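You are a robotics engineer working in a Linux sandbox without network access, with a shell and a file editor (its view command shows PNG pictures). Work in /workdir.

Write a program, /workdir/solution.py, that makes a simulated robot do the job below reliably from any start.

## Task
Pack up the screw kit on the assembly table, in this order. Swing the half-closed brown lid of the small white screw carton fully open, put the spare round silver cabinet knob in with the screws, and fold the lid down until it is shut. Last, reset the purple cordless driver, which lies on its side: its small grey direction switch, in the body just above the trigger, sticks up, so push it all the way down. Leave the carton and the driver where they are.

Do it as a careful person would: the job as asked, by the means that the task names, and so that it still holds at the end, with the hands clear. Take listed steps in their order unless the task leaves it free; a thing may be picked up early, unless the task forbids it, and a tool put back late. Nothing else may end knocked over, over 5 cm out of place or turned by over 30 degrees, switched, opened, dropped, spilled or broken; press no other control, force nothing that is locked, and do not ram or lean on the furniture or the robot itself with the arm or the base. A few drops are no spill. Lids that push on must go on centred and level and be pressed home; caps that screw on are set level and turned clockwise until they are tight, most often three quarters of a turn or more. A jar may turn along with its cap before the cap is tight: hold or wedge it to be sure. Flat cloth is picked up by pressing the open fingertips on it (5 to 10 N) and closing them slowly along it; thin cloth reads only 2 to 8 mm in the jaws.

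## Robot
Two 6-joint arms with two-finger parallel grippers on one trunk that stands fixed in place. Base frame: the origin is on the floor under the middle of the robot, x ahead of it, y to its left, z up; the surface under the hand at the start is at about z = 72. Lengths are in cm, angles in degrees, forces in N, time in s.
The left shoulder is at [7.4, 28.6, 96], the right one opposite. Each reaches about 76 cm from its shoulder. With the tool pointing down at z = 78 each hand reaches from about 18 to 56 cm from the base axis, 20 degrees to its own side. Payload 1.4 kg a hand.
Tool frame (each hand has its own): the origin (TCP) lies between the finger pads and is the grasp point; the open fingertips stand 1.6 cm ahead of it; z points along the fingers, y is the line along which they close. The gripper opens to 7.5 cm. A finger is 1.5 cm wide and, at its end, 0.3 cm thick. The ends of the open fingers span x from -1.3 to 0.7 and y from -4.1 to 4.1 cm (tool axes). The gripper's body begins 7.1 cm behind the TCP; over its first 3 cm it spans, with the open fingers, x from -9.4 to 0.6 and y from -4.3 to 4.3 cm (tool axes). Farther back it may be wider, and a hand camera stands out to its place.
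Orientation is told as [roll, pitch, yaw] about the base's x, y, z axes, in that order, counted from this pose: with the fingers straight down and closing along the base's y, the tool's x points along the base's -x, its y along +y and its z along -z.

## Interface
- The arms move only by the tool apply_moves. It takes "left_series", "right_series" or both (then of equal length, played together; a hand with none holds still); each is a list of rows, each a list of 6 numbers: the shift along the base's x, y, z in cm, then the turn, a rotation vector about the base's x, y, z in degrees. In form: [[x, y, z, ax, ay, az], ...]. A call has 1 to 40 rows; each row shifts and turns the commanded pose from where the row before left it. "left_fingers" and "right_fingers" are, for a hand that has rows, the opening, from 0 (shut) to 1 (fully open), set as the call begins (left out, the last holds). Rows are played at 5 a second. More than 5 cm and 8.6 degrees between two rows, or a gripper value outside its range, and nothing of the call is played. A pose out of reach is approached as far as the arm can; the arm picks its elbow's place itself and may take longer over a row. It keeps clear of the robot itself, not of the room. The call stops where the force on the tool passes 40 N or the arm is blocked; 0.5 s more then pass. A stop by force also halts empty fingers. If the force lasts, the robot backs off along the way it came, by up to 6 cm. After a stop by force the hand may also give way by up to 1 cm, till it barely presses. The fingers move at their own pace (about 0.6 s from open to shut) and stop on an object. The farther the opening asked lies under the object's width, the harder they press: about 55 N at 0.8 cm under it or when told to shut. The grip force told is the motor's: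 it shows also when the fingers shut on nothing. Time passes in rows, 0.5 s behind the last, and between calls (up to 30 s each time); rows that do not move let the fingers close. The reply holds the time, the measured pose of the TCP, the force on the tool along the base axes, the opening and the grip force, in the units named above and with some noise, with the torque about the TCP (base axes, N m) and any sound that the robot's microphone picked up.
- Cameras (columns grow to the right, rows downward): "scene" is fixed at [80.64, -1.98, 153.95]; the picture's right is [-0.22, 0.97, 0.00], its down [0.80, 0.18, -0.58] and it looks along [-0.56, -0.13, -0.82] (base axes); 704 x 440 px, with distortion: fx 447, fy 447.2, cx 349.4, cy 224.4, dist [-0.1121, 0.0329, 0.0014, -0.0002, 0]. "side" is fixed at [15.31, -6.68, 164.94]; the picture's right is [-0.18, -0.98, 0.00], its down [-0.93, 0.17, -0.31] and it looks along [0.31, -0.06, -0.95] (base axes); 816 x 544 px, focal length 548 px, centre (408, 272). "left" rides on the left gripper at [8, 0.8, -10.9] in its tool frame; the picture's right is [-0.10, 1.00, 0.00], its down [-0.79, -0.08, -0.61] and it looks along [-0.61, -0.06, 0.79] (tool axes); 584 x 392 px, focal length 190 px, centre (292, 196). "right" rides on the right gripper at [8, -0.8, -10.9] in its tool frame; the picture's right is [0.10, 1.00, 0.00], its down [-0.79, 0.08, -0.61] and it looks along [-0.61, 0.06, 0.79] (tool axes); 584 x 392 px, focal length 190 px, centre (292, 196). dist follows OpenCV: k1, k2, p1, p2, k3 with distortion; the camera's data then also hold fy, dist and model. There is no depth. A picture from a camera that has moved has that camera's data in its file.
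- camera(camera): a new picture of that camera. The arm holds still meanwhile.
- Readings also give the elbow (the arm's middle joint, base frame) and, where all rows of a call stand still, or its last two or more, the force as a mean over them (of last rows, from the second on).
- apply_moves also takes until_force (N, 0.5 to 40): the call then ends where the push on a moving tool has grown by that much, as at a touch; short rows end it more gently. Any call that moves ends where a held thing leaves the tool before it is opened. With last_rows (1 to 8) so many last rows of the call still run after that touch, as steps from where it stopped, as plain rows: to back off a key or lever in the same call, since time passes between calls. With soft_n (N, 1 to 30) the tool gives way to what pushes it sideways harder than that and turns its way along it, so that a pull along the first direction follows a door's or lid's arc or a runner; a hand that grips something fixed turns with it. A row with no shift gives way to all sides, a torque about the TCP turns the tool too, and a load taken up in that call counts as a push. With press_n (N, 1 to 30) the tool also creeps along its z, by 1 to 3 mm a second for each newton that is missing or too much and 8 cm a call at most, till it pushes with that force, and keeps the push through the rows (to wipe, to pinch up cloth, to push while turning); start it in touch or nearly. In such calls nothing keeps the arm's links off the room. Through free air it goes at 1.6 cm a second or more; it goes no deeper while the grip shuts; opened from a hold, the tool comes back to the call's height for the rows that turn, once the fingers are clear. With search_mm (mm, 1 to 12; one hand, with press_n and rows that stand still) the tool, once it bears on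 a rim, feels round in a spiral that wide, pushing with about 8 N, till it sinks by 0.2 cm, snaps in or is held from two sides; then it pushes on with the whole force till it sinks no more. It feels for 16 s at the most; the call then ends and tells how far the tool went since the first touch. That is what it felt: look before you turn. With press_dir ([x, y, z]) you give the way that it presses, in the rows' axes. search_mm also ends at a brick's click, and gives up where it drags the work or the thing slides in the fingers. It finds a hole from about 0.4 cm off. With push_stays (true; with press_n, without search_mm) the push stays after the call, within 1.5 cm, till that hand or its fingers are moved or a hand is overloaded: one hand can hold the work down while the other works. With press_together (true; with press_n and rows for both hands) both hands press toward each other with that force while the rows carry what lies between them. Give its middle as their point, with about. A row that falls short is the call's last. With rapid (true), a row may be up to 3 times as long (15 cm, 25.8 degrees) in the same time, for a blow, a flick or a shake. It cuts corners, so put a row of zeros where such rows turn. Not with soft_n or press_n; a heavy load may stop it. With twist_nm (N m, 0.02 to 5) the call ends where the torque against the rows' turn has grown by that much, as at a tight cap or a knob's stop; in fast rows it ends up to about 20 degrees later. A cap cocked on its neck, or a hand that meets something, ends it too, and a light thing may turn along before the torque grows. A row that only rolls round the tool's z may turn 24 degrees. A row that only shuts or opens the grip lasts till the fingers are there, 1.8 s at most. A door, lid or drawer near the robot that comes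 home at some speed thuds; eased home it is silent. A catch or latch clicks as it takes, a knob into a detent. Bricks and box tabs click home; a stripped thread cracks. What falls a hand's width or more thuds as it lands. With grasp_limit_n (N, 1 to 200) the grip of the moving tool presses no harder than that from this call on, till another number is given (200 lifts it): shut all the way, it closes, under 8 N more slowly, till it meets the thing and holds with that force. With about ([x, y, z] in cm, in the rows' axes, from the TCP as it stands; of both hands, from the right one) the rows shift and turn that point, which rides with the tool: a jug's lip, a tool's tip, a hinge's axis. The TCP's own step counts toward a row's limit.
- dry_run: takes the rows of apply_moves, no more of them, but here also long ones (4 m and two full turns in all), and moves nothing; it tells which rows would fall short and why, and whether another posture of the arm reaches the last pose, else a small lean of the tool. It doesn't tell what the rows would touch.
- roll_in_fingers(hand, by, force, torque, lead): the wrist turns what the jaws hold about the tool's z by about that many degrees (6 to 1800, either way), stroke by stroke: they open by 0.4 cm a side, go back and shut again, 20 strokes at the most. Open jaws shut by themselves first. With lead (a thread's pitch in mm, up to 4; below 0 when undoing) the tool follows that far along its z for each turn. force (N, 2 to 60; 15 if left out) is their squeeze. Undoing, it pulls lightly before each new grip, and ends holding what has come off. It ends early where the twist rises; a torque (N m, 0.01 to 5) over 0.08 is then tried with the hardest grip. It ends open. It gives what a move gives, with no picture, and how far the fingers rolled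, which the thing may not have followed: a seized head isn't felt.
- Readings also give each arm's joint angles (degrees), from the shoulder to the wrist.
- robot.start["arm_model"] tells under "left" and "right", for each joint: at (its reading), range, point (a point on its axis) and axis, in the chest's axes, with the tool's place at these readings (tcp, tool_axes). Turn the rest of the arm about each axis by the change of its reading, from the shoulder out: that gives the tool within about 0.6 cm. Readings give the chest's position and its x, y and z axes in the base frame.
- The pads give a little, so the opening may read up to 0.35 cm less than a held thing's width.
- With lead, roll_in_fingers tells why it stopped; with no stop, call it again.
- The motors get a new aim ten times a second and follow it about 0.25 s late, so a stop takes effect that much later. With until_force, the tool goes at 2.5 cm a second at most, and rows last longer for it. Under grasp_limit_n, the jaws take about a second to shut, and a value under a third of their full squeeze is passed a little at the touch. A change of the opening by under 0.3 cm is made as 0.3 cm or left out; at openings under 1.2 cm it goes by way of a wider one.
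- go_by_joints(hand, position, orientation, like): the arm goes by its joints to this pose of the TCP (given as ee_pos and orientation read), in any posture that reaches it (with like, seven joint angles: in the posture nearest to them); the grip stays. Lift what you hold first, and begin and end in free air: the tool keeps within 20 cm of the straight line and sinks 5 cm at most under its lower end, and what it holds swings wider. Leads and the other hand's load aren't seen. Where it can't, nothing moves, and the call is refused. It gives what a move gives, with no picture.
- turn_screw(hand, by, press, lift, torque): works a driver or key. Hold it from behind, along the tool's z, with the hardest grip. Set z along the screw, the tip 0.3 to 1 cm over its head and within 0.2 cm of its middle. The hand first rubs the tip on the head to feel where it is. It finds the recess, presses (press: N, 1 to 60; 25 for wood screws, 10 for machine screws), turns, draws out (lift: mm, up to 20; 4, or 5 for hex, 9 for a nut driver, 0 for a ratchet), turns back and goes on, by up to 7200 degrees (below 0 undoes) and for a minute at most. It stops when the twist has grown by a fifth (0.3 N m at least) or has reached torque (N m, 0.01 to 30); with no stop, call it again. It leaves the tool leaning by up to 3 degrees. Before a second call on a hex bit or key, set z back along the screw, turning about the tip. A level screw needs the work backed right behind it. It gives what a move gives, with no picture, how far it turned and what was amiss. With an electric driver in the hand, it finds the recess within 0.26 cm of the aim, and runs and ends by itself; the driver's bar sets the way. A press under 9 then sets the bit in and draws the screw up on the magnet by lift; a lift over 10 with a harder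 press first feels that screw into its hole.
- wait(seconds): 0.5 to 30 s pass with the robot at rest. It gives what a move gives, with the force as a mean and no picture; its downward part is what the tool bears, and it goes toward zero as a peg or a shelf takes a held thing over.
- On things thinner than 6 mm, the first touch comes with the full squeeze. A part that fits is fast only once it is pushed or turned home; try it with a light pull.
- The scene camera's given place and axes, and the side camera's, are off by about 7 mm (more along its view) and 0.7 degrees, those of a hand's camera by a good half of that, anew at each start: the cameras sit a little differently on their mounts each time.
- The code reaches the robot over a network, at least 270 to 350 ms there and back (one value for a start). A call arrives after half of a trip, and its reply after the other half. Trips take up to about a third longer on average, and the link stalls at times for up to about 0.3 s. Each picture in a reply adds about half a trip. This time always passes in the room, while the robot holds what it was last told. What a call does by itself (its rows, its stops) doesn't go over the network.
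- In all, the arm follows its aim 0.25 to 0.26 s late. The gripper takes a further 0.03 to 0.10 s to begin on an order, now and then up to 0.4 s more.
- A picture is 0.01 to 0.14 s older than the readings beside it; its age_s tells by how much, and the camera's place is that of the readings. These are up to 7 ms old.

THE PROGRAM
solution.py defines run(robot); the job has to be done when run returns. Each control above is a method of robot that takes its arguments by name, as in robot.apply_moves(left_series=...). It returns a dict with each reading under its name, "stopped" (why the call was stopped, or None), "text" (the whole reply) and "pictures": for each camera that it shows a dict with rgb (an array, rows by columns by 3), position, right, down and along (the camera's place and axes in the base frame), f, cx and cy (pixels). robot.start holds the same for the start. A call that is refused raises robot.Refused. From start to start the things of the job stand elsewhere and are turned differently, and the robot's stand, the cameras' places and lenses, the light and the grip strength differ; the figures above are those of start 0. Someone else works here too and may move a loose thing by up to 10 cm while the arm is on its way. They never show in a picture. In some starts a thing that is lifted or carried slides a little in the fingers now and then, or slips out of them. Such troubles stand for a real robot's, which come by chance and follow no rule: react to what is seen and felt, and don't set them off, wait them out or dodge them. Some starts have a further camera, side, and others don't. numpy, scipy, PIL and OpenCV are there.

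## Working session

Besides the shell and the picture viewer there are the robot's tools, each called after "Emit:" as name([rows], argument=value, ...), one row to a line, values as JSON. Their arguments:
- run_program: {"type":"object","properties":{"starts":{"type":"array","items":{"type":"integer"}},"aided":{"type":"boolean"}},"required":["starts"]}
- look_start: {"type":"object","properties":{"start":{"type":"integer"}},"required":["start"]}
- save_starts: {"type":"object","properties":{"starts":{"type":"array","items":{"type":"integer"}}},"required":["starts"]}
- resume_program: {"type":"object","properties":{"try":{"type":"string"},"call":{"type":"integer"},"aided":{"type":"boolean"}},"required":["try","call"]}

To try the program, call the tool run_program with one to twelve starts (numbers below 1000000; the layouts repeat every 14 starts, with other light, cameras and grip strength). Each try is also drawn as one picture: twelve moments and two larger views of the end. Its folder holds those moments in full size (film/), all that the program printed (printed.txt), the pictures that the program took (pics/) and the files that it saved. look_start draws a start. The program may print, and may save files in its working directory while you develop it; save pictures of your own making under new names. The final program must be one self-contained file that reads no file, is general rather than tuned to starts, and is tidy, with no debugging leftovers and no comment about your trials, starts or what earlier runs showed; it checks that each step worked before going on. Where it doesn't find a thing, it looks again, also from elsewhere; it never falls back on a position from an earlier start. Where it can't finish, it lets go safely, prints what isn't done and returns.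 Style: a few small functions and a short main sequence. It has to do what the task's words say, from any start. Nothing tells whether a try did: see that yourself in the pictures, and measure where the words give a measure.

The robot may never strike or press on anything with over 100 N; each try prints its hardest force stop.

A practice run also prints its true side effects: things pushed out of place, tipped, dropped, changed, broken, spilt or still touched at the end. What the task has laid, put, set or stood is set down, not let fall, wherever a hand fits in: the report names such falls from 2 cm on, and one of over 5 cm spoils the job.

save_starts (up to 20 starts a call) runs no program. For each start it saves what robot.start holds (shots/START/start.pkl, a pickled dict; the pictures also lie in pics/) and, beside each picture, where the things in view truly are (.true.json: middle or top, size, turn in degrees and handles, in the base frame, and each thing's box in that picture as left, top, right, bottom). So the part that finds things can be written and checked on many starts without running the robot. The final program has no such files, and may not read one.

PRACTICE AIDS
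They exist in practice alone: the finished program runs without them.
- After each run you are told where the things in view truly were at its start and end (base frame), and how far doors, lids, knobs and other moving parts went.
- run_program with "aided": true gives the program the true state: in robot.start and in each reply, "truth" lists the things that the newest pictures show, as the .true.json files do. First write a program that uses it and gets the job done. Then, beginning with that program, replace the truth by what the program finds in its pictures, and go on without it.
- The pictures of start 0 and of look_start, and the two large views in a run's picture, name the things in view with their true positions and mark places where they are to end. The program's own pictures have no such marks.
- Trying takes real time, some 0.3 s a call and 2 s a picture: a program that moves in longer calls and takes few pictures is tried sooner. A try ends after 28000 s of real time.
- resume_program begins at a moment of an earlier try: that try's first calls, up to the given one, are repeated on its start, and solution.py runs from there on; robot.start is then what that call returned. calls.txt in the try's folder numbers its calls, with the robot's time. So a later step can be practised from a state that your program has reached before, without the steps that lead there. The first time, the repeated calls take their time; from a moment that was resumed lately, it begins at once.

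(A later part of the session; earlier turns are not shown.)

```bash
cd /workdir && sed -n 1,420p solution.py
```

```text
"""Pack up the screw kit: open the carton, put the knob in, shut the lid, reset the driver's switch.

Lengths are in cm and angles in degrees. Things are modelled as convex parts, which serve both to
find them in the pictures and to keep the hands clear of them.
"""
import copy
from collections import namedtuple
from functools import partial
from itertools import product

import cv2
import numpy as np
from scipy import ndimage
from scipy.optimize import least_squares
from scipy.spatial import ConvexHull
from scipy.spatial.transform import Rotation

TABLE = 72.0
X, Y, Z = np.eye(3)
DOWN = np.diag([-1.0, 1.0, -1.0])


class Trouble(Exception):
    """A step cannot go on as planned."""


def turn(vector):
    """Rotation matrices of rotation vectors."""
    vector = np.asarray(vector, float)
    matrices = Rotation.from_rotvec(vector.reshape(-1, 3), degrees=True).as_matrix()
    return matrices.reshape(vector.shape + (3,))


def about(axis, angle):
    return turn(np.asarray(angle, float)[..., None] * axis)


def polar(angle):
    """The sine and the cosine of an angle."""
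    return np.sin(np.radians(angle)), np.cos(np.radians(angle))


def norm(vectors):
    return np.linalg.norm(vectors, axis=-1)


def grid(*axes):
    return np.array(list(product(*axes)), float)


# ---------------------------------------------------------------- shapes

class Part:
    """A convex solid of one colour."""

    def __init__(self, name, colour, corners):
        self.name, self.colour, self.corners = name, colour, np.asarray(corners, float)
        self.planes = np.unique(ConvexHull(self.corners).equations.round(4), axis=0)

    def placed(self, rotation, shift):
        part = copy.copy(self)
        normals = self.planes[:, :3] @ rotation.T
        part.corners = self.corners @ rotation.T + shift
        part.planes = np.c_[normals, self.planes[:, 3] - normals @ shift]
        return part

    def distance(self, points):
        return (points @ self.planes[:, :3].T + self.planes[:, 3]).max(-1)

    def entry(self, eye, rays):
        """At what multiple of each ray from the eye the solid begins; infinity for a miss."""
        slope = rays @ self.planes[:, :3].T + 1e-12
        crossing = -(self.planes[:, :3] @ eye + self.planes[:, 3]) / slope
        enter = np.where(slope < 0, crossing, 0).max(-1)
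        leave = np.where(slope > 0, crossing, np.inf).min(-1)
        return np.where(enter < leave, enter, np.inf)


def lathe(axis, centre, *profile):
    """Corners of a round solid from its (place along the axis, radius) pairs."""
    ring = about(axis, np.arange(0, 360, 18)) @ np.roll(axis, 1)
    return np.concatenate([centre + at * axis + radius * ring for at, radius in profile])


def block(xs, ys, zs, bevel):
    """Corners of a box with bevelled edges."""
    x, y, z = np.add([xs, ys, zs], [bevel, -bevel])
    return np.r_[grid(xs, y, z), grid(x, ys, z), grid(x, y, zs)]


def section(y, left, right, half, bevel=0.27):
    """Corners of a bevelled cross-section at some y."""
    return np.r_[grid((left, right), [y], (bevel - half, half - bevel)),
                 grid((left + bevel, right - bevel), [y], (-half, half))]


def moved(parts, rotation, shift):
    return [part.placed(rotation, np.asarray(shift, float)) for part in parts]


HINGE = np.array([-4.98, 0.0, 7.66])
LID_OPEN = 170.0
FLAP_RADIUS = 10.1
BOX = [Part("wall", "white", grid((4.82, 5), (-6, 6), (0, 7.5))),
       Part("wall", "white", grid((-5, -4.82), (-6, 6), (0, 7.5))),
       Part("wall", "white", grid((-5, 5), (5.82, 6), (0, 7.5))),
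       Part("wall", "white", grid((-5, 5), (-6, -5.82), (0, 7.5))),
       Part("floor", "not table", grid((-4.82, 4.82), (-5.82, 5.82), (0, 0.1)))]
LID = [Part("lid", "brown", grid((0, 10.04), (-6, 6), (-0.02, 0.02))),
       Part("flap", "white", grid((10.01, 10.13), (-5.5, 5.5), (-1.96, 0)))]
KNOB = [Part("head", "steel", lathe(Z, 0, (0, 1.0), (0.15, 1.48), (0.35, 1.6), (0.85, 1.4), (1.5, 0.57))),
        Part("stem", "steel", lathe(Z, 0, (1.5, 0.57), (2.6, 0.57))),
        Part("flange", "steel", lathe(Z, 0, (2.6, 0.9), (2.7, 0.9)))]
# The driver's origin is the switch's middle; its x runs along the bit and its y toward the motor.
DRIVER = [Part("motor", "purple", lathe(X, 3.39 * Y, (-4.41, 2.26), (-3.05, 2.88), (6.44, 2.88), (7.65, 2.33))),
          Part("cap", "white", lathe(X, 3.39 * Y, (-5.56, 2.24), (-4.41, 2.24))),
          Part("collar", "purple", lathe(X, 3.39 * Y, (8.02, 2.4), (9.92, 1.95))),
          Part("chuck", "dark", lathe(X, 3.39 * Y, (9.92, 1.19), (12.9, 0.8))),
          Part("neck", "white", np.r_[section(1.6, -2.64, 1.61, 1.55), section(-2.52, -1.94, 1.68, 1.45)]),
          Part("handle", "white", np.r_[section(-2.52, -1.94, 1.68, 1.45), section(-9.4, -2.86, 0.86, 1.4)]),
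          Part("trigger", "steel", block((1.44, 3.57), (-2.69, -0.31), (-0.82, 0.82), 0.2)),
          Part("foot", "purple", block((-3.94, 6.05), (-11.24, -9.4), (-3, 3), 0.4)),
          Part("rail", "purple", grid((-3.66, 5.59), (-12.02, -11.24), (-3, 3))),
          Part("battery", "white", block((-4.32, 6.68), (-16.47, -12.02), (-3.6, 3.6), 0.5))]
SWITCH_FLUSH = np.array([0, 0.07, 4.72])
SWITCH_TRAVEL = 0.8
FURNITURE = [Part("table", None, grid((0, 150), (-150, 150), (0, TABLE))),
             Part("chest", None, grid((-10, 16), (-45, 45), (0, 88)))]


def stand(parts, pose):
    """The parts of a thing at pose = (x, y, z, yaw, state); z is the table's height under it."""
    return moved(parts, about(Z, pose[3]), pose[:3])


def on_thing(pose, points):
    """Base coordinates of points given in a thing's own frame."""
    return np.asarray(points, float) @ about(Z, pose[3]).T + pose[:3]


def carton_parts(pose):
    """The carton's x runs from the hinge to the front, and its state is the lid's angle."""
    return stand(BOX + moved(LID, about(Y, -pose[4]), HINGE), pose)


def knob_parts(pose):
    """The knob's state is how far its stem leans from upright toward its x."""
    parts = moved(moved(KNOB, np.eye(3), -Z), about(Y, pose[4]), 0 * Z)
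    return stand(moved(parts, np.eye(3), -Z * min(part.corners[:, 2].min() for part in parts)), pose)


def driver_parts(pose):
    """The driver's state is how far its switch sticks up."""
    switch = Part("switch", "steel", lathe(Z, 0, (1.5, 0.44), (1.62 + pose[4], 0.44)))
    return stand(moved(DRIVER + [switch], about(X, -2.4), 3.1 * Z), pose)


def on_arc(carton, radius, angle, along=0.0):
    """Points at some distance and angle from the carton's hinge."""
    sin, cos = polar(angle)
    return on_thing(carton, HINGE + np.stack(np.broadcast_arrays(radius * cos, along, radius * sin), -1))


def except_for(parts, *names):
    return [part for part in parts if part.name not in names]


def middle_of(parts):
    corners = np.concatenate([part.corners for part in parts])
    return (corners.min(0) + corners.max(0)) / 2


def hidden(point, eyes, parts):
    """From which of the eyes the parts hide a point."""
    return np.min([part.entry(point, eyes - point) for part in parts], axis=0) < 1


# ---------------------------------------------------------------- arms

SHOULDER_OUT, SHOULDER_UP, UPPER_ARM, FOREARM, WRIST_LINK = 2.0, 96.0, 26.39, 25.23, 7.41
WRIST_TO_TIP = np.array([4.42, 0.0, 18.22])
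TCP_TO_TIP = 1.6
OPENING = 7.5
INWARD = 0.3
# Azimuth, shoulder, elbow bend, wrist pitch, wrist yaw and roll. A straight elbow misreads forces.
JOINT_LOW = np.array([-110, -60, 18, -74, -80, -118])
JOINT_HIGH = np.array([110, 118, 150, 101.7, 80, 118])

# Balls (x, y, z, radius) that fill the hand, from the tip of the shut fingers, in tool axes.
FINGER = np.array([(0.4, 0.1, -0.2, 0.2), (-0.5, 0.1, -0.2, 0.2), (0.3, 0.25, -1.5, 0.35),
                   (-1.6, 0.25, -1.5, 0.35), (0.2, 0.45, -3, 0.5), (-1.4, 0.45, -3, 0.5),
                   (-3, 0.45, -3, 0.5), (0, 0.9, -4.8, 0.8), (-2.2, 0.9, -4.8, 0.8),
                   (-4.4, 0.9, -4.8, 0.8), (-0.3, 1.5, -6.5, 1.1), (-3.3, 1.5, -6.5, 1.1),
                   (-6, 1.5, -6.5, 1.1), (-8.8, 1.3, -7.4, 1.1), (-0.3, 2.3, -8.2, 1.1),
                   (-4.5, 2.3, -8.2, 1.1), (-8.8, 2.3, -8.2, 1.1)])
BODY = np.r_[grid((-8.2, -4.5, -0.8), (-3.6, 0, 3.6), [-10.2], [1.6]),
             grid((1, 3, 5), [0], [-13.8], [1]),
             [(8.6, 0, -13.7, 2.5), (-4.5, 0, -14.5, 3.3), (-4.5, 0, -20, 5), (-4.5, 0, -26, 5)]]
CAMERA = np.array([8.0, 0.0, -12.5])
LOAD = np.array([(0, 0, 0.2, 2.0)])


def balls(gap, behind=0.0):
    """The hand with its fingers at some gap, from some way behind the tip on."""
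    finger = FINGER + [0, gap / 2, 0, 0]
    hand = np.r_[finger, finger * [1, -1, 1, 1], BODY]
    return hand[-hand[:, 2] >= behind]


def clearance(tips, axes, hand, parts):
    """The least room between the parts and the hand's balls, for each pose."""
    points = tips[..., None, :] + hand[:, :3] @ np.swapaxes(axes, -1, -2)
    return np.min([(part.distance(points) - hand[:, 3]).min(-1) for part in parts], axis=0)


def lowest_corner(axes):
    """From the tip of the shut fingers to where they first meet something level."""
    corners = grid((-0.55, 0.55), (-0.15, 0.15), [0]) @ np.swapaxes(axes, -1, -2)
    weights = np.exp(-corners[..., 2:] / 0.15)
    return (corners * weights).sum(-2) / weights.sum(-2)


def angle_between(first, second):
    return np.degrees(np.arccos(np.clip(((first * second).sum((-1, -2)) - 1) / 2, -1, 1)))


def slant(directions):
    """The angle between directions and straight down."""
    return np.degrees(np.arctan2(norm(directions[..., :2]), -directions[..., 2]))


def wrist_axes(azimuth, tilt, yaw, roll):
    """Tool axes for a tool that leans outward by tilt, sideways by yaw, and is then rolled."""
    return about(Z, azimuth) @ about(Y, -tilt) @ about(X, yaw) @ about(Z, roll) @ DOWN


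def steps(poses, shift, swing):
    """Cut the straight ways between (tip, axes) poses into short steps."""
    result = []
    for (tip0, axes0), (tip1, axes1) in zip(poses, poses[1:]):
        spin = Rotation.from_matrix(axes1 @ axes0.T).as_rotvec(degrees=True)
        count = int(max(norm(tip1 - tip0) / shift, norm(spin) / swing) + 0.999) or 1
        result += [(tip0 + (tip1 - tip0) * part, turn(spin * part) @ axes0)
                   for part in np.arange(1, count + 1) / count]
    return result


class Arm:
    """One arm. Its poses are (tip, axes): the point between the fingertips, and the tool's axes."""

    def __init__(self, robot, name):
        self.robot, self.name, self.reading = robot, name, robot.start
        first_joint = robot.start["arm_model"][name]["point"][0]
        self.base = np.add(first_joint, robot.start["chest position"]) * [1, 1, 0]
        self.side = np.sign(self.base[1])
        self.held = None  # The middle of what the fingers hold, in tool axes from the tip.
        self.taken_at = None  # The pose in which they took it.

    @property
    def loaded(self):
        return self.held is not None

    def read(self, what):
        return np.array(self.reading[f"{self.name}_{what}"], float)

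    @property
    def pose(self):
        axes = Rotation.from_euler("xyz", self.read("orientation"), degrees=True).as_matrix() @ DOWN
        return self.read("ee_pos") + TCP_TO_TIP * axes[:, 2], axes

    @property
    def eye(self):
        tip, axes = self.pose
        return tip + axes @ CAMERA

    @property
    def gap(self):
        return float(self.read("finger_gap"))

    def azimuth(self, point):
        return np.degrees(np.arctan2(point[..., 1] - self.base[1], point[..., 0] - self.base[0]))

    def joints(self, tips, axes):
        """Inverse kinematics; the elbow's bend comes out negative where a pose is too far."""
        wrist = tips - axes @ WRIST_TO_TIP
        azimuth = self.azimuth(wrist)
        local = about(Z, -azimuth) @ axes @ DOWN
        tilt = np.degrees(np.arctan2(-local[..., 0, 2], local[..., 2, 2]))
        yaw = np.degrees(np.arcsin(np.clip(-local[..., 1, 2], -1, 1)))
        roll = np.degrees(np.arctan2(local[..., 1, 0], local[..., 1, 1]))
        sin, cos = polar(tilt)
        out = norm((wrist - self.base)[..., :2]) - SHOULDER_OUT - WRIST_LINK * sin
        up = wrist[..., 2] - SHOULDER_UP + WRIST_LINK * cos
        cosine = (out ** 2 + up ** 2 - UPPER_ARM ** 2 - FOREARM ** 2) / (2 * UPPER_ARM * FOREARM)
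        bend = np.degrees(np.arccos(np.clip(cosine, -1, 1))) - 100 * np.maximum(cosine - 1, 0)
        sin, cos = polar(bend)
        shoulder = np.degrees(np.arctan2(out, up) - np.arctan2(FOREARM * sin, UPPER_ARM + FOREARM * cos))
        return np.stack([azimuth, shoulder, bend, 180 - tilt - shoulder - bend, yaw, roll], -1)

    def forward(self, joints):
        azimuth, shoulder, bend, pitch, yaw, roll = np.moveaxis(joints, -1, 0)
        sin, cos = polar(np.stack([shoulder, shoulder + bend, shoulder + bend + pitch], -1))
        links = [UPPER_ARM, FOREARM, WRIST_LINK]
        out, up = SHOULDER_OUT + sin @ links, SHOULDER_UP + cos @ links
        wrist = self.base + out[..., None] * (about(Z, azimuth) @ X) + up[..., None] * Z
        axes = wrist_axes(azimuth, 180 - shoulder - bend - pitch, yaw, roll)
        return wrist + axes @ WRIST_TO_TIP, axes

    def slack(self, tips, axes):
        """How many degrees the joints keep from their ends at these poses."""
        joints = self.joints(tips, axes)
        return np.minimum(joints - JOINT_LOW, JOINT_HIGH - joints).min(-1)

    def attitudes(self, point, step=10):
        """A spread of tool axes with which this arm might work at a point."""
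        tilt, yaw, roll = grid(np.arange(-30, 76, step / 2), range(-60, 61, step), range(-120, 121, step)).T
        return wrist_axes(np.full_like(tilt, self.azimuth(point)), tilt, yaw, roll)

    def play(self, poses, gap=None, rest=0, **options):
        """Play a row for each pose, and some rows at rest. Tells whether nothing stopped the hand.

        The rows count from where the hand is read to be, which makes up for the arm's sag.
        """
        rows = []
        for (tip0, axes0), (tip1, axes1) in zip([self.pose] + poses, poses):
            shift = tip1 - tip0 - TCP_TO_TIP * (axes1 - axes0)[:, 2]
            rows.append([*shift, *Rotation.from_matrix(axes1 @ axes0.T).as_rotvec(degrees=True)])
        rows = np.array(rows + [[0] * 6] * rest, float).tolist()
        if gap is not None:
            options[f"{self.name}_fingers"] = float(np.clip(gap / OPENING, 0, 1))
        for first in range(0, len(rows), 40):
            self.reading = self.robot.apply_moves(**{f"{self.name}_series": rows[first:first + 40]}, **options)
            if self.reading["stopped"]:
                return False
        return True

    def move(self, poses, step=1.5, **options):
        """Go straight from pose to pose."""
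        return self.play(steps([self.pose] + list(poses), step, min(4 * step, 7)), **options)

    def settle(self, goal, tolerance=0.2, tries=4, leeway=0.8):
        """Close in on a pose; it is a trouble to stay short of the tolerance by more than the leeway."""
        for _ in range(tries):
            if norm(goal[0] - self.pose[0]) > tolerance and not self.move([goal], 1, rest=1):
                raise Trouble(f"the {self.name} hand was stopped")
        if norm(goal[0] - self.pose[0]) > tolerance + leeway:
            raise Trouble(f"the {self.name} hand does not get to its place")

    def withdraw(self, *shifts):
        """Draw back by some shifts in turn, however hard the hand was pressing."""
        for shift in shifts:
            tip, axes = self.pose
            self.settle((tip + shift, axes), 1.0)

    def bear_down(self, goal, force):
        """Sink toward a pose in short steps that keep over it, and press there with some force."""
        tip, axes = goal
        for height in (3.5, 2.6, 2.0, 1.5, 1.1, 0.8):
            self.move([(tip + height * Z, axes)], 0.4, rest=1)
        # The soft joints turn a push straight down into one that also slides outward.
        inward = about(Z, self.azimuth(tip)) @ X * -INWARD
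        self.play([], rest=20, press_n=force, press_dir=(inward - Z).tolist())

    def grip(self, gap, force=40):
        self.play([], gap=gap, rest=5, grasp_limit_n=force)

    def route(self, goal, hand, parts):
        """Poses that lead to the goal by the joints, lifted over the parts as far as needed."""
        first, last = self.joints(*self.pose), self.joints(*goal)
        part = np.linspace(0, 1, 81)[:, None]
        raised = np.minimum(1, 5 * np.minimum(part, 1 - part))
        best = (-np.inf, None)
        for lift, fold, wait in product((0, 6, 12, 20, 30, 45), (0, 25, -12), (0, 0.15)):
            across = np.clip((part - wait) / (1 - 2 * wait), 0, 1)
            joints = first + (last - first) * across + raised * [0, -lift - fold / 2, fold, 0, 0, 0]
            tips, axes = self.forward(np.clip(joints, JOINT_LOW + 3 * raised, JOINT_HIGH - 3 * raised))
            room = clearance(tips, axes, hand, parts)
            wanted = np.min([room[end] + 0.3 * norm(tips - tips[end]) for end in (0, -1)], axis=0)
            score = min((room - np.minimum(wanted, 3)).min(), -0.2) - (lift + abs(fold) / 2 + 10 * wait) / 100
            if score > best[0]:
                best = score, list(zip(tips, axes))
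        return best[1]

    def travel(self, goal, parts, gap=None):
        """Go through the air to the goal."""
        hand = np.r_[balls(max(self.gap, gap or 0)), LOAD[:self.loaded]]
        poses, kept = self.route(goal, hand, parts), [self.pose]
        for pose, after in zip(poses[1:], poses[2:]):
            swing = np.abs(self.joints(*after) - self.joints(*kept[-1])).max()
            if swing > 7 or len(steps([kept[-1], after], 3, 7)) > 1:
                kept.append(pose)
        if not self.play(steps(kept + [goal], 3, 7), gap, rest=2) or norm(self.pose[0] - goal[0]) > 4:
            raise Trouble(f"the {self.name} hand was held up on its way")

    def park(self, parts):
        goal = self.forward(np.array([self.side * 80, -10, 95, 80, 0, 0.0]))
        if norm(self.pose[0] - goal[0]) > 4:
            self.travel(goal, parts, None if self.loaded else OPENING)


# ---------------------------------------------------------------- pictures

# Bounds on lightness, warmth and purpleness: logarithms, counted from the table's own colour.
COLOURS = {"table": [(-1.3, 0.7), (-0.1, 0.1), (-0.06, 0.07)],
           "brown": [(-1.2, 0.5), (0.1, 0.4), (-0.07, 0.07)],
           "white": [(-1.2, 9), (-9, -0.1), (-0.04, 0.13)],
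           "steel": [(-1.4, 9), (-9, -0.08), (-0.04, 0.13)],
           "purple": [(-9, 9), (-0.7, -0.05), (0.15, 0.6)],
           "dark": [(-9, -0.4), (-9, 9), (-9, 9)]}
SOFTNESS = np.array([0.2, 0.06, 0.03])
GREEN_OVER_BLUE = np.array([0, 0.5, -1])
BURNT_OUT = 246
WORK_AREA = grid(range(35, 76, 2), range(-30, 31, 2), [TABLE])


def sample(image, pixels):
    """An image's values at pixels given in an array of shape (rows, columns, 2)."""
    return cv2.remap(image, pixels.astype(np.float32), None, cv2.INTER_LINEAR)
```

```bash
cd /workdir && sed -n 420,800p solution.py
```

```text
class View:
    """One picture with its camera. Errors of the camera's pose are turns about the pivot."""

    def __init__(self, picture):
        self.eye = np.array(picture["position"], float)
        axes = np.transpose([picture["right"], picture["down"], picture["along"]])
        self.axes = Rotation.from_matrix(axes).as_matrix()
        self.focal = np.array([picture["f"], picture.get("fy", picture["f"])], float)
        self.centre = np.array([picture["cx"], picture["cy"]]) - 0.5
        self.distortion = picture.get("dist", np.zeros(5))
        self.pivot, self.wobble = self.eye, 0.7
        self.rgb = picture["rgb"]
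        red, green, blue = np.log(self.rgb.astype(np.float32) + 8).transpose(2, 0, 1)
        self.shades = np.dstack([(red + green + blue) / 3, red - blue, (red + blue) / 2 - green])
        self.free = np.ones(self.rgb.shape[:2], np.float32)

    def project(self, points):
        local = (points - self.eye) @ self.axes
        x, y = np.moveaxis(local[..., :2] / np.maximum(local[..., 2:], 0.1), -1, 0)
        k1, k2, p1, p2, k3 = self.distortion
        square = np.minimum(x * x + y * y, 2)
        gain = 1 + square * (k1 + square * (k2 + square * k3)) + 2 * (p1 * y + p2 * x)
        return np.stack([x * gain + p2 * square, y * gain + p1 * square], -1) * self.focal + self.centre

    def turned(self, spin):
        view, rotation = copy.copy(self), turn(spin)
        view.axes, view.eye = rotation @ self.axes, self.pivot + rotation @ (self.eye - self.pivot)
        return view

    def shows(self, pixels):
        return sample(self.free, pixels[None])[0] > 0.99

    def blank(self, corners, margin):
        """Leave out what a convex solid and a margin round it cover."""
        rim = (corners[:, None] + np.reshape(margin, (-1, 1, 1)) * np.r_[np.eye(3), -np.eye(3)]).reshape(-1, 3)
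        if ((rim - self.eye) @ self.axes[:, 2]).min() > 1:
            cv2.fillConvexPoly(self.free, cv2.convexHull(self.project(rim).astype(np.int32)), 0)

    def without(self, parts):
        view = copy.copy(self)
        view.free = self.free.copy()
        for part in parts:
            view.blank(part.corners, 0.5)
        view.colours = {name: colour * view.free for name, colour in self.colours.items()}
        return view

    def mean(self, colour, points):
        """How surely those of some points that the view shows have a colour."""
        pixels = self.project(points)[None]
        return sample(self.colours[colour], pixels).sum() / max(sample(self.free, pixels).sum(), 0.35 * len(points))

    def on_work_area(self, image):
        pixels = self.project(WORK_AREA)
        return sample(image, pixels[None])[0][self.shows(pixels)]

    def table_colour(self):
        """The commonest warm colour of the work area, measured wherever it shows without being burnt out."""
        spots = self.on_work_area(self.shades)
        lightness = np.median(spots[:, 0])
        hues = spots[spots[:, 0] > lightness - 0.3] @ GREEN_OVER_BLUE
        hue = np.median(hues[hues > np.percentile(hues, 70) - 0.07])
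        alike = (np.abs(self.shades @ GREEN_OVER_BLUE - hue) < 0.03) & (self.shades[..., 0] > lightness - 0.6)
        red = self.rgb[..., 0]
        return np.median(self.shades[alike & (red <= max(BURNT_OUT, np.percentile(red[alike], 3)))], axis=0)

    def restored(self, shades):
        """Where red is burnt out, green tells the hue; where green is too, what is not white is table."""
        no_red, no_green, no_blue = np.moveaxis(self.rgb > BURNT_OUT, -1, 0)
        green = shades @ GREEN_OVER_BLUE
        green[no_green & ~no_blue & (green > -0.15)] = 0
        shades[no_red, 1:] = green[no_red, None] * [1.75, -0.125]
        return shades

    def sort_colours(self, table):
        """For each colour, a map from -1 (surely not) to 1 (surely), with 0 where the view is blocked."""
        shades = cv2.GaussianBlur(self.restored(self.shades - table), (0, 0), 0.8)
        spots = self.on_work_area(shades)
        bare = spots[(np.abs(spots[:, 1:]) < 0.08).all(1), 0]
        shades[..., 0] -= np.percentile(bare, 60) if len(bare) > 20 else 0
        self.colours = {}
        for name, bounds in COLOURS.items():
            low, high = np.transpose(bounds)
            margin = (np.minimum(shades - low, high - shades) / SOFTNESS).min(-1)
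            self.colours[name] = (np.clip(margin, -1, 1) * self.free).astype(np.float32)
        self.colours.update({f"not {name}": -self.colours[name] for name in ("table", "brown")})
        # Steel that mirrors the table looks like shaded table, so shade does not speak against steel.
        self.colours["steel"] = np.maximum(self.colours["steel"], np.minimum(self.colours["dark"], 0))


def patches(view, parts, cells=26):
    """Points that cover the parts as the view sees them, and a rim round them, with their colours."""
    corners = np.concatenate([part.corners for part in parts])
    middle = middle_of(parts)
    across = np.linalg.svd([middle - view.eye])[2][1:]
    reach = 1.15 * np.abs((corners - middle) @ across.T).max() + 0.5
    rays = middle - view.eye + grid(*[np.linspace(-reach, reach, cells)] * 2) @ across
    depths = np.array([part.entry(view.eye, rays) for part in parts])
    hit = np.isfinite(depths.min(0))
    points = view.eye + rays * np.where(hit, depths.min(0), 1)[:, None]
    colours = np.array([part.colour for part in parts])[depths.argmin(0)]
    kept, by_lid = (ndimage.binary_dilation(mask.reshape(cells, cells), iterations=2).ravel()
                    for mask in (hit, hit & (colours == "brown")))
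    # The lid may reach out beyond the table.
    return points[kept], np.select([hit, by_lid], [colours, "not brown"], "table")[kept]


def colour_scores(view, parts, shifts):
    """How well the picture's colours agree with the parts, from -1 to 1, for each shift of them."""
    points, colours = patches(view, parts)
    pixels = view.project(points + shifts[:, None])
    return sum(sample(view.colours[name], pixels[:, colours == name]).sum(1) for name in set(colours)) / len(points)


def best_match(view, shape, poses, reach, count=7, lifts=(0,)):
    """The best by colour of some poses, each shifted about on the table, as (score, pose)."""
    shifts = grid(*[np.linspace(-reach, reach, count)] * 2, lifts)
    scores = np.array([colour_scores(view, shape(pose), shifts) for pose in poses]) - 0.06 * np.abs(shifts[:, 2])
    which, shift = np.unravel_index(scores.argmax(), scores.shape)
    return scores.max(), poses[which] + np.r_[shifts[shift], 0, 0]


def blobs(view, colour, height, size, count):
    """The clearest spots of one colour and about one size at some height."""
    places = grid(np.arange(20, 90, 0.5), np.arange(-50, 50, 0.5), [height]).reshape(140, 200, 3)
    plan = np.maximum(sample(view.colours[colour], view.project(places)), 0)
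    response = ndimage.gaussian_filter(plan, size / 2) - 0.8 * ndimage.gaussian_filter(plan, size * 1.2)
    peaks = (response == ndimage.maximum_filter(response, int(2 * size))) & (response > 0.1)
    return places[peaks][np.argsort(-response[peaks])[:count]]


def outline(view, parts, spacing=4):
    """Points on the parts' visible outlines, each as two corners and a share of the way between."""
    corners = np.concatenate([part.corners for part in parts])
    pixels, offset, found = view.project(corners), 0, []
    for part in parts:
        own = np.float32(pixels[offset:offset + len(part.corners)])
        ring = offset + cv2.convexHull(own, returnPoints=False)[:, 0]
        offset += len(part.corners)
        lengths = np.r_[0, np.cumsum(norm(pixels[np.roll(ring, -1)] - pixels[ring]))]
        marks = np.arange(spacing / 2, min(lengths[-1], 2000), spacing)
        places = np.interp(marks, lengths, np.arange(len(lengths)))
        found += [(ring[int(at)], ring[(int(at) + 1) % len(ring)], at % 1) for at in places]
    first, second, share = np.reshape(found, (-1, 3)).T
    first, second = first.astype(int), second.astype(int)
    rays = corners[first] + share[:, None] * (corners[second] - corners[first]) - view.eye
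    blocked = np.min([part.entry(view.eye, rays) for part in parts], axis=0) < 1 - 0.4 / norm(rays)
    seen = ~blocked & view.shows(view.project(rays + view.eye))
    return first[seen], second[seen], share[seen, None]


def edge_offsets(view, pixels, normals, reach):
    """For each pixel, how far along its normal the likeliest edge lies, and how clear it is."""
    along = np.arange(-reach - 1, reach + 1.1, 0.25)
    line = pixels[:, None] + along[:, None] * normals[:, None]
    beside = (normals[:, ::-1] * [1, -1])[:, None]
    profile = sum(sample(view.shades, line + step * beside) for step in (-1.5, 0, 1.5)) / 3
    slope = 4 * norm(ndimage.gaussian_filter1d(profile, 3, axis=1, order=1) * [1, 1.5, 2])
    peaks = (slope == ndimage.maximum_filter1d(slope, 3, axis=1)) & (np.abs(along) <= reach)
    strength = np.clip((slope - 0.01) / 0.05, 0, 1) * peaks
    best = (strength * np.exp(-0.7 * (along / reach) ** 2)).argmax(1)
    return along[best], strength[np.arange(len(best)), best]


def fit_edges(view, shape, pose, spread, reaches=(7, 5, 4, 3, 2, 2)):
    """Fit a thing's outlines to the picture's edges, letting the camera turn a little as well.

    Returns the pose, the turned view and the share of the outlines that found an edge.
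    """
    spread = np.r_[spread, [view.wobble] * 3]
    change = np.eye(8)[2] * (pose[2] - TABLE) / spread
    pose = np.r_[pose[:2], TABLE, pose[3:]]
    for reach in reaches:
        first, second, share = outline(view.turned(change[5:] * spread[5:]), shape(pose + (change * spread)[:5]))
        if len(share) < 8:
            return pose, view, 0.0

        def pixels(change, ahead=0.0):
            corners = np.concatenate([part.corners for part in shape(pose + (change * spread)[:5])])
            points = corners[first] + (share + ahead) * (corners[second] - corners[first])
            return view.turned(change[5:] * spread[5:]).project(points)

        here = pixels(change)
        normals = (pixels(change, 0.01) - here)[:, ::-1] * [1, -1]
        normals /= norm(normals)[:, None] + 1e-12
        offsets, strength = edge_offsets(view, here, normals, reach)
        slopes = np.array([((pixels(change + 0.01 * unit) - here) * normals).sum(1) * 100 for unit in np.eye(8)]).T
        step = np.zeros(8)
        for _ in range(5):
            weights = strength / (1 + (3 * (offsets - slopes @ step) / reach) ** 2) / 1.5 ** 2
            step = np.linalg.solve(slopes.T * weights @ slopes + np.eye(8), slopes.T * weights @ offsets - change)
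        change += step
    support = np.mean(np.minimum(2 * strength, 1) * (np.abs(offsets - slopes @ step) < 1))
    return pose + (change * spread)[:5], view.turned(change[5:] * spread[5:]), support


class HandCamera:
    """The camera on a hand, with what has been learnt of how it really sits and points."""

    def __init__(self, arm):
        self.arm, self.brightest, self.shift = arm, 0, np.zeros(3)
        self.twist, self.learnt = np.eye(3), False

    def calibrate(self, view, tip, axes):
        """Find the open fingertips, dark against the brightest that has been seen behind them."""
        self.brightest = np.maximum(self.brightest, view.shades[..., 0])
        apexes = tip + grid([0.7], (-3.9, 3.9), [0]) @ axes.T
        seen = []
        for column, row in view.project(apexes).astype(int):
            window = self.brightest[row - 20:row + 25, column - 20:column + 21]
            finger, ground = np.percentile(window, [3, 70])
            spots = ndimage.label(window < np.log((np.exp(finger) + np.exp(ground)) / 2))[0]
            rows, columns = np.nonzero(spots == np.argmax(np.bincount(spots[-1], weights=spots[-1] > 0)))
            if ground - finger < 0.7 or rows.min() == 0:
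                return
            seen.append([column - 20 + columns[rows <= rows.min() + 1].mean(), row - 20 + rows.min() - 0.5])
        fit = least_squares(lambda shift: np.r_[(view.project(apexes - axes @ shift) - seen).ravel(), shift / 0.4],
                            np.zeros(3))
        if fit.cost < 15:
            self.shift = fit.x

    def correct(self, view):
        """Set a fresh view's camera right, and blank out the fingers in it."""
        (tip, axes), gap = self.arm.pose, self.arm.gap
        if gap > OPENING - 0.2:
            self.calibrate(view, tip, axes)
        view.eye = view.eye + axes @ self.shift
        for finger in np.split(balls(gap)[:2 * len(FINGER)], 2):
            view.blank(tip + finger[:, :3] @ axes.T, finger[:, 3] + 0.35)
        view.free[int(view.project(tip + axes @ [0.7, 0, -5.5])[1]):] = 0
        if self.arm.loaded:
            view.blank(tip + lathe(Z, 0, (0, 2)) @ view.axes.T, 0.5)
        view.pivot, view.wobble = tip, 2.0 if self.learnt else 3.0
        return view.turned(Rotation.from_matrix(self.twist).as_rotvec(degrees=True))

    def learn(self, view, fitted):
        self.twist, self.learnt = fitted.axes @ view.axes.T @ self.twist, True


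# ---------------------------------------------------------------- things

Sighting = namedtuple("Sighting", "pose view colour edges")


class Thing:
    """A thing on the table, with its pose as last seen.

    It is searched for by its mark, a part of a telling colour and size, in all of its stances.
    """

    name = mark = size = stances = None
    state_spread, reaches = 0.001, (7, 5, 4, 3, 2, 2)
    least_shown, least_colour, least_edges = 0.3, 0.4, 0.55

    def __init__(self):
        self.pose, self.seen_by_hand = None, False

    @property
    def parts(self):
        return [] if self.pose is None else self.shape(self.pose)

    def variants(self, pose):
        return [pose]

    def telling(self, eyes):
        """The merit of each place of a camera for making out the thing's state."""
        return 0.0

    def guesses(self, view):
        """Poses that put the mark on a spot of its colour, the likeliest first."""
        poses = np.c_[np.tile([0, 0, TABLE], (len(self.stances), 1)), self.stances]
        marks = [next(part for part in self.shape(pose) if part.name == self.mark) for pose in poses]
        middles = np.array([part.corners.mean(0) for part in marks])
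        found = []
        for spot in blobs(view, marks[0].colour, middles[0, 2], self.size, 6):
            on_ray = spot + (view.eye - spot) * (middles - spot)[:, 2:] / (view.eye - spot)[2]
            placed = poses + np.pad(on_ray - middles, [(0, 0), (0, 2)])
            found.append(best_match(view, self.shape, placed, 0.35 * self.size))
        return [pose for _, pose in sorted(found, key=lambda match: -match[0])[:3]]

    def refine(self, view, pose, reach):
        """Shift and turn a pose until its colours agree best with the picture."""
        pose = np.r_[pose[:3], best_match(view, self.shape, self.variants(pose), reach, 11)[1][3:]]
        pose = best_match(view, self.shape, [pose], reach, 21, (-1.2, -0.6, 0, 0.6, 1.2))[1]
        for scale in (1, 0.4):
            pose = best_match(view, self.shape, self.variants(pose), 0.1 * self.size * scale, 3)[1]
            turned = pose + scale * grid([0], [0], [0], (0, -5, 5, -10, 10), [0])
            pose = best_match(view, self.shape, turned, 0.15 * self.size * scale)[1]
        return pose

    def fit(self, view, pose):
        """Fit a pose to the edges; None if the picture does not bear it out."""
        pose, view, edges = fit_edges(view, self.shape, pose, [2, 2, 0.6, 5, self.state_spread], self.reaches)
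        parts = self.shape(pose)
        shown = view.shows(view.project(patches(view, parts)[0])).mean()
        colour = colour_scores(view, parts, np.zeros((1, 3)))[0] / max(shown, 0.4)
        if shown < self.least_shown or colour < self.least_colour or edges < self.least_edges:
            return None
        return Sighting(pose, view, colour, edges)

    def sight(self, view):
        """Find the thing where it was last seen, or else anywhere in the view."""
        def best(poses):
            sightings = list(filter(None, (self.fit(view, pose) for pose in poses)))
            return max(sightings, default=None, key=lambda one: one.colour + one.edges + 0.08 * (one is sightings[0]))

        last = self.pose
        sighting = last is not None and best([last, best_match(view, self.shape, [last], 3.0, 21)[1],
                                              self.refine(view, last, 3.0)])
        sighting = sighting or best(self.refine(view, pose, 0.3 * self.size) for pose in self.guesses(view))
        if sighting:
            self.pose = sighting.pose
        return sighting


class Carton(Thing):
    """The lid stays as it is left, so its angle is read from a picture only while lid_known is off."""

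    name, mark, size, lid_known = "carton", "lid", 9, False
    shape = staticmethod(carton_parts)

    @property
    def state_spread(self):
        return 0.001 if self.lid_known else 5

    @property
    def stances(self):
        return grid(range(0, 360, 15), [45 if self.pose is None else self.pose[4]])

    def variants(self, pose):
        return [pose] if self.lid_known else [np.r_[pose[:4], angle] for angle in range(0, 171, 5)]

    def telling(self, eyes):
        edge, further = on_arc(self.pose, FLAP_RADIUS, self.pose[4] + np.array([0, 1]))
        return 8 * norm(np.cross(edge - eyes, further - edge)) / norm(edge - eyes) / norm(further - edge)

    def contents(self, view):
        """The radius of the widest grey patch that the view shows on the brown floor."""
        floor = grid(np.linspace(-4.6, 4.6, 47), np.linspace(-5.6, 5.6, 57), [0.3])
        places = on_thing(self.pose, floor).reshape(47, 57, 3)
        pixels = view.project(places)
        walls = except_for(self.parts, "floor")
        covered = np.min([part.entry(view.eye, places - view.eye) for part in walls], axis=0) < 1
        shown = ~ndimage.binary_dilation(covered, iterations=2) & (sample(view.free, pixels) > 0.99)
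        warmth = sample(cv2.GaussianBlur(view.shades[..., 1], (0, 0), 0.8), pixels)
        if shown.mean() < 0.3:
            return 0.0
        grey = shown & (warmth < np.percentile(warmth[shown], 85) - 0.3)
        return 0.2 * ndimage.distance_transform_edt(np.pad(grey, 1)).max()


class Knob(Thing):
    name, mark, size, reaches = "knob", "head", 3, (4, 3, 2, 2)
    least_shown, least_colour, least_edges = 0.55, 0.45, 0.25
    shape = staticmethod(knob_parts)
    stances = np.r_[[(0, 0), (0, 180)], grid(range(0, 360, 30), [107])]

    def variants(self, pose):
        return [np.r_[pose[:3], stance] for stance in self.stances]

    def fit(self, view, pose):
        """Any grey spot is much like a knob: it has to lie near the last place, with table round it."""
        away = 10 if self.pose is None else norm(pose[:2] - self.pose[:2])
        sighting = away < 16 and super().fit(view, pose)
        if not sighting:
            return None
        bare = sighting.view.mean("table", lathe(Z, sighting.pose[:3], (1, 3), (1, 4), (1, 5)))
        return sighting if bare + sighting.colour + sighting.edges > (1.55 if away < 2.5 else 1.85) else None


class Driver(Thing):
    name, mark, size = "driver", "motor", 7
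    shape = staticmethod(driver_parts)
    stances = grid(range(0, 360, 15), [SWITCH_TRAVEL])

    def switch_height(self, view):
        """How far the switch sticks up, told by how much of its dark side shows under its grey top."""
        foot, heights, scores = on_thing(self.pose, SWITCH_FLUSH), np.arange(0, 0.75, 0.1), []
        across = np.linalg.svd([foot - view.eye])[2][1:]
        for height in heights:
            plane = foot + height / 2 * Z + grid(*[np.linspace(-1, 1, 51)] * 2).reshape(51, 51, 2) @ across
```

```bash
cd /workdir && sed -n 800,1130p solution.py
```

```text
            plane = foot + height / 2 * Z + grid(*[np.linspace(-1, 1, 51)] * 2).reshape(51, 51, 2) @ across
            pegs = [Part("switch", None, lathe(Z, foot, (low, 0.44), (height + 0.01, 0.44))) for low in (0, height)]
            side, top = (np.isfinite(peg.entry(view.eye, plane - view.eye)) for peg in pegs)
            model = cv2.GaussianBlur(np.float32(0.8 * top - side), (0, 0), 1.8)[8:-8, 8:-8]
            picture = sample(view.shades[..., 0], view.project(plane))
            scores.append(cv2.matchTemplate(picture, model, cv2.TM_CCOEFF_NORMED).max())
        return heights[np.argmax(scores)]


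# ---------------------------------------------------------------- the bench

# One pose of a way of working, for many ways at once, with the balls that have to clear the parts by some least room.
Stage = namedtuple("Stage", "tip axes hand parts least", defaults=[0.1])
HEADROOM = [Part("headroom", None, grid((20, 150), (-150, 150), (0, TABLE + 18)))]
CLUTTER = [Part("clutter", None, grid((20, 150), (-150, 150), (0, TABLE + 4.5)))]
SURVEY_POINTS = grid((50, 62, 40), (-12, 12), [TABLE + 2])


def shortfall(value, wanted, least):
    """A penalty that grows as a margin falls short, and rules out what has less than the least."""
    return np.where(value < least, np.inf, 4 * np.maximum(1 - value / wanted, 0) ** 2)


def plan(arms, course):
    """The best way through a course as (score, arm, poses), or None.

    course(arm) gives the merits of many ways and their stages.
    """
    best = None
    for arm in arms:
        merit, stages = course(arm)
        axes = np.array([stage.axes for stage in stages])
        tips = np.array([np.broadcast_to(stage.tip, (len(merit), 3)) for stage in stages])
        scores = merit - shortfall(arm.slack(tips, axes).min(0), 8, 1.5)
        for batch in np.array_split(np.argsort(-scores), len(scores) // 100 + 1):
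            if scores[batch].max(initial=-np.inf) <= (best[0] if best else -np.inf):
                break
            rooms = [clearance(tips[at, batch], axes[at, batch], *stage[2:4]) for at, stage in enumerate(stages)]
            totals = scores[batch] - shortfall(np.array(rooms), 1.5, [[stage.least] for stage in stages]).max(0)
            if totals.max() > (best[0] if best else -np.inf):
                way = batch[totals.argmax()]
                best = totals.max(), arm, list(zip(tips[:, way], axes[:, way]))
    return best


def viewing(point, distance, parts, like=None, telling=lambda eyes: 0.0):
    """The course of a single pose from which the hand's camera sees a point well."""
    def course(arm):
        axes = arm.attitudes(point)
        tips = point - distance * axes[:, :, 2]
        eyes = tips + axes @ CAMERA
        merit = telling(eyes) - ((slant(point - eyes) - 33) / 12) ** 2 - slant(axes[:, :, 2]) / 30
        merit -= angle_between(axes, arm.pose[1] if like is None else like) / 40
        return merit, [Stage(tips, axes, balls(OPENING) + [0, 0, 0, 1.5], parts)]
    return course


class Bench:
    """The robot and what it knows of the table."""

    def __init__(self, robot):
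        self.robot = robot
        self.arms = [Arm(robot, "left"), Arm(robot, "right")]
        self.hand_cameras = {arm.name: HandCamera(arm) for arm in self.arms}
        self.carton, self.knob, self.driver = self.things = Carton(), Knob(), Driver()
        self.spent_eyes = []  # Places of a hand's camera from which a further look is not wanted.
        self.table_colours = {name: self.prepare(name, picture).table_colour()
                              for name, picture in robot.start["pictures"].items()}

    def parts(self, *without):
        return FURNITURE + [part for thing in self.things if thing not in without for part in thing.parts]

    def obstacles(self, arm):
        return self.parts(self.knob) if arm.loaded else self.parts()

    def parts_with_lid(self, angle, *without):
        return self.parts(self.carton, *without) + carton_parts(np.r_[self.carton.pose[:4], angle])

    def prepare(self, name, picture):
        view = View(picture)
        return self.hand_cameras[name].correct(view) if name in self.hand_cameras else view

    def view(self, name):
        view = self.prepare(name, self.robot.camera(camera=name)["pictures"][name])
        view.sort_colours(self.table_colours[name])
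        return view

    def look(self, name, thing, view=None):
        """Look for a thing through a camera. Big things also show how a hand is really turned."""
        view = view or self.view(name)
        if thing is self.knob:
            return thing.sight(view.without(self.carton.parts + self.driver.parts))
        sighting = thing.sight(view)
        if sighting:
            thing.seen_by_hand = name in self.hand_cameras
            if thing.seen_by_hand:
                self.hand_cameras[name].learn(view, sighting.view)
        return sighting

    def plan(self, course, what, arm=None):
        way = plan([arm] if arm else self.arms, course)
        if way is None:
            raise Trouble(f"no hand can {what}")
        return way[1:]

    def afresh(self, course):
        """The same course, but shunning first poses from which a further look is not wanted."""
        def shunning(arm):
            merit, stages = course(arm)
            eyes = stages[0].tip + stages[0].axes @ CAMERA
            return merit - sum(3 * np.exp(-(norm(eyes - eye) / 8) ** 2) for eye in self.spent_eyes), stages
        return shunning

    def park(self, *arms):
        for arm in arms or self.arms:
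            arm.park(self.parts())

    def go(self, arm, pose, gap=None):
        self.park(*[other for other in self.arms if other is not arm])
        arm.travel(pose, self.obstacles(arm), gap)

    def viewpoints(self):
        """The names of the cameras, each when it has a view of the table: the fixed ones first."""
        self.park()
        yield from (name for name in self.table_colours if name not in self.hand_cameras)
        for far_side, point in product((False, True), SURVEY_POINTS):
            arm = self.arms[int((point[1] < 0) != far_side)]
            way = None if arm.loaded else plan([arm], viewing(point, 24, self.parts() + HEADROOM))
            if way:
                self.go(arm, way[2][0], OPENING)
                yield arm.name

    def search(self, *things):
        """Search the table for things, from one place after another. Returns those not found."""
        missing = list(things)
        for name in self.viewpoints():
            view = self.view(name)
            for thing in (self.carton, self.driver, self.knob):
                sighting = (thing in missing or self.knob in missing) and self.look(name, thing, view)
                if sighting and name in self.hand_cameras:
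                    view = sighting.view
                if sighting and thing in missing:
                    missing.remove(thing)
            if not missing:
                break
        return missing

    def find(self, *things):
        for thing in self.search(*things):
            raise Trouble(f"the {thing.name} is nowhere to be seen")

    def inspect(self, arm, thing, like=None, telling=lambda eyes: 0.0):
        """See a thing from close by, from new places until it is as expected; like is the hand's best attitude."""
        for distance in (15, 20, 17, 15):
            course = self.afresh(viewing(middle_of(thing.parts), distance, self.obstacles(arm), like, telling))
            self.go(arm, self.plan(course, f"see the {thing.name}", arm)[1][0], None if arm.loaded else OPENING)
            before, sighting = thing.pose, self.look(arm.name, thing)
            if sighting and norm(thing.pose[:2] - before[:2]) < 5 and abs(thing.pose[4] - before[4]) < 20:
                return sighting
            self.spent_eyes.append(arm.eye)
            if not sighting:
                self.find(thing)
        raise Trouble(f"the {thing.name} cannot be made out from close by")

    def lid_angle(self, arm, expected):
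        """See how far the lid is open, from where its angle shows best."""
        self.carton.pose[4], self.carton.lid_known = expected, False
        self.inspect(arm, self.carton, telling=self.carton.telling)
        self.carton.pose[4], self.carton.lid_known = np.clip(self.carton.pose[4], 0, LID_OPEN), True
        return self.carton.pose[4]

    def look_anew(self):
        """Take nothing for granted about the carton and the driver."""
        self.carton.lid_known = False
        self.find(self.carton, self.driver)
        arm = min(self.arms, key=lambda arm: norm(arm.base - self.carton.pose[:3]))
        self.lid_angle(arm, self.carton.pose[4])
        self.spent_eyes.append(arm.eye)


# ---------------------------------------------------------------- the lid

LID_BEHIND = 152  # Beyond this angle no finger gets behind the lid.


def sweeping(bench, target):
    """The course on which the shut fingers get behind the lid and push it round to an angle."""
    carton = bench.carton.pose
    now, sign = carton[4], 1 if target == LID_OPEN else -1
    arc = np.linspace(now - 22 * sign, target, 4 + int(abs(target - now) / 15))
    # While the lid overhangs the fingers they rise with its edge, or they would drag the carton.
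    # When it is open they keep nearer to the hinge, or they would lift it again by its flap.
    overhang = sign * polar(arc)[1]
    radii = 7.7 + 1.3 * np.maximum(overhang, 0) ** 2 + 0.7 * (sign > 0) * np.minimum(overhang, 0)
    way = [(12.5, now - 26 if sign > 0 else min(now + 36, 178)), (9.7, now - 26 * sign), *zip(radii, arc)]
    pushing = about(Z, carton[3]) @ X * -sign

    def course(arm):
        axes = arm.attitudes(carton[:3])
        merit = -(norm(axes[:, :2, 2] - 0.3 * pushing[:2]) / 0.4) ** 2
        merit += 3 * np.minimum(axes[:, :, 0] @ pushing + 0.3, 0)
        stages = []
        for at, (radius, angle) in enumerate(way):
            lid = now if at == 0 else np.clip(angle + 45 * sign, 0, LID_OPEN)
            stages.append(Stage(on_arc(carton, radius, angle) - lowest_corner(axes), axes,
                                balls(0, 0 if at == 0 else 2.5), bench.parts_with_lid(lid)))
        clear = stages[-1].tip + 4 * Z - 2 * axes[:, :, 2] - 1.5 * (sign > 0) * pushing
        return merit, stages + [stages[-1]._replace(tip=clear)]
    return course


def sweep_lid(bench, target, depth=0.0):
    """Push the lid round to an angle, aiming some depth lower at the end. Returns its angle as seen."""
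    what = "push the lid round"
    arm, poses = bench.plan(sweeping(bench, target), what)
    bench.inspect(arm, bench.carton, poses[0][1])
    arm, poses = bench.plan(sweeping(bench, target), what, arm)
    (first, axes), (last, _), (clear, _) = poses[0], poses[-2], poses[-1]
    bench.go(arm, (first - 2 * axes[:, 2], axes), 0)
    arm.settle(poses[0], 0.5)
    if arm.move(poses[1:-3] + [(last + 2 * Z, axes)], 1.2) and arm.move([(last + 0.8 * Z, axes)], 0.6):
        arm.move([(last - depth * Z, axes)], 0.4, rest=2)
    arm.withdraw(0.4 * (clear - last), 0.6 * (clear - last))
    return bench.lid_angle(arm, target)


def pinching(bench):
    """The course on which the fingers take the open lid by its flap and swing it partly up."""
    carton = bench.carton.pose
    side, lean, along, end, lag = grid((0, 180), range(-50, 51, 5), (-3, 0, 3), (120, 128, 136, 144), (0, 6, 12)).T
    hinge = about(Z, carton[3]) @ Y

    def pose(share, back=0.0):
        angle = carton[4] + share * (end - carton[4])
        swing = about(hinge, 180 - angle + lag * (1 - 2 * share))
        upright = about(Z, carton[3] + 90) @ about(Y, lean) @ about(Z, side) @ DOWN
        axes = swing @ upright
        lowest = (swing @ lowest_corner(upright)[..., None])[..., 0]
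        return on_arc(carton, FLAP_RADIUS, angle - 4, along) - lowest - back * axes[:, :, 2], axes

    def course(arm):
        around = bench.parts(bench.carton) + stand(BOX, carton)
        stages = [Stage(*pose(0, 3.5), balls(3.5), bench.parts()), Stage(*pose(0), balls(3.5, 2.5), bench.parts())]
        stages += [Stage(*pose(share), balls(0), around) for share in (0.2, 0.4, 0.6, 0.8, 1)]
        merit = -(lean / 35) ** 2 - abs(along) / 10 - ((end - 120) / 16) ** 2 - (lag / 9) ** 2
        return merit, stages + [Stage(*pose(1, 3.5), balls(3), around)]
    return course


def raise_lid(bench):
    """Swing the open lid up far enough for a finger to get behind it."""
    what = "take the lid by its flap"
    arm, poses = bench.plan(pinching(bench), what)
    bench.inspect(arm, bench.carton, poses[0][1])
    arm, poses = bench.plan(pinching(bench), what, arm)
    bench.go(arm, poses[0], 3.5)
    arm.move([((poses[0][0] + poses[1][0]) / 2, poses[1][1])], 1)
    arm.settle(poses[1], 0.3, 2)
    arm.grip(0, 5)
    arm.move(poses[2:-1], 1)
    arm.grip(3)
    arm.withdraw(poses[-1][0] - poses[-2][0] + Z)
    if bench.lid_angle(arm, 130) > LID_BEHIND:
        raise Trouble("the lid did not come up with the fingers")


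def push_lid_home(bench, target):
    """Push the lid to one end of its travel, again and harder until it is there or goes no farther."""
    short = np.inf
    for depth in (0.7, 1.1, 1.5):
        before, short = short, abs(sweep_lid(bench, target, depth) - target)
        if short < (7 if target == LID_OPEN else 4) or before - 1.5 < short < 9:
            bench.carton.pose[4] = target
            return
    raise Trouble("the lid does not go all the way")


def half_shut_lid(bench):
    """Bring the lid to where it overhangs no part of the table."""
    if bench.carton.pose[4] > LID_BEHIND:
        raise_lid(bench)
    if bench.carton.pose[4] > 80:
        sweep_lid(bench, 55)


def open_lid(bench):
    """Open the lid, having first moved the knob from where the lid would hide it or bar the way."""
    if bench.knob.pose is None and bench.search(bench.knob):
        half_shut_lid(bench)
        bench.find(bench.knob)
    if knob_under_lid(bench):
        half_shut_lid(bench)
        move_knob_aside(bench)
    if bench.carton.pose[4] < LID_OPEN - 7:
        push_lid_home(bench, LID_OPEN)


def shut_lid(bench):
    if bench.carton.pose[4] > LID_BEHIND:
        raise_lid(bench)
    push_lid_home(bench, 0)


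# ---------------------------------------------------------------- the knob

GRASP_GAP = 5.2
WIDER_THAN_SCREWS = 0.95
SLIDE = 3.0
COMPASS = about(Z, np.arange(0, 360, 30)) @ X


def hovering(spot, hover, axes, parts, like):
    """The merit of poses over a spot that the hand's camera has to see; like is the hand's best attitude."""
    eyes = hover + axes @ CAMERA
    covered = sum(hidden(point, eyes, parts) for point in spot + lathe(Z, 0, (0, 2.2))[::4])
    merit = -slant(axes[:, :, 2]) / 30 - (slant(spot - eyes) / 40) ** 2 - np.where(covered > 2, np.inf, 1.5 * covered)
    return merit if like is None else merit - angle_between(axes, like) / 10


def grasping(knob, parts, like=None):
    """The course on which open fingers come down round the knob: its stem if upright, else its head."""
    lying = 45 < knob[4] < 135
    head, stem = knob_parts(knob)[0].corners.mean(0), about(Z, knob[3]) @ X * lying
    spot = np.r_[head[:2], knob[2] + (0.6 if lying else 1.55)]

    def course(arm):
        axes = arm.attitudes(spot, 5)
        axes = axes[(np.abs(axes[:, 2, 1]) < 0.4) & (arm.slack(spot, axes) > 0)]
        tips = spot + axes @ [0.35, 0, 1] * [1, 1, 0] - lowest_corner(axes) * Z
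        hover = tips - 5 * axes[:, :, 2]
        merit = hovering(spot, hover, axes, parts, like) - (axes[:, 2, 1] / 0.16) ** 2
```

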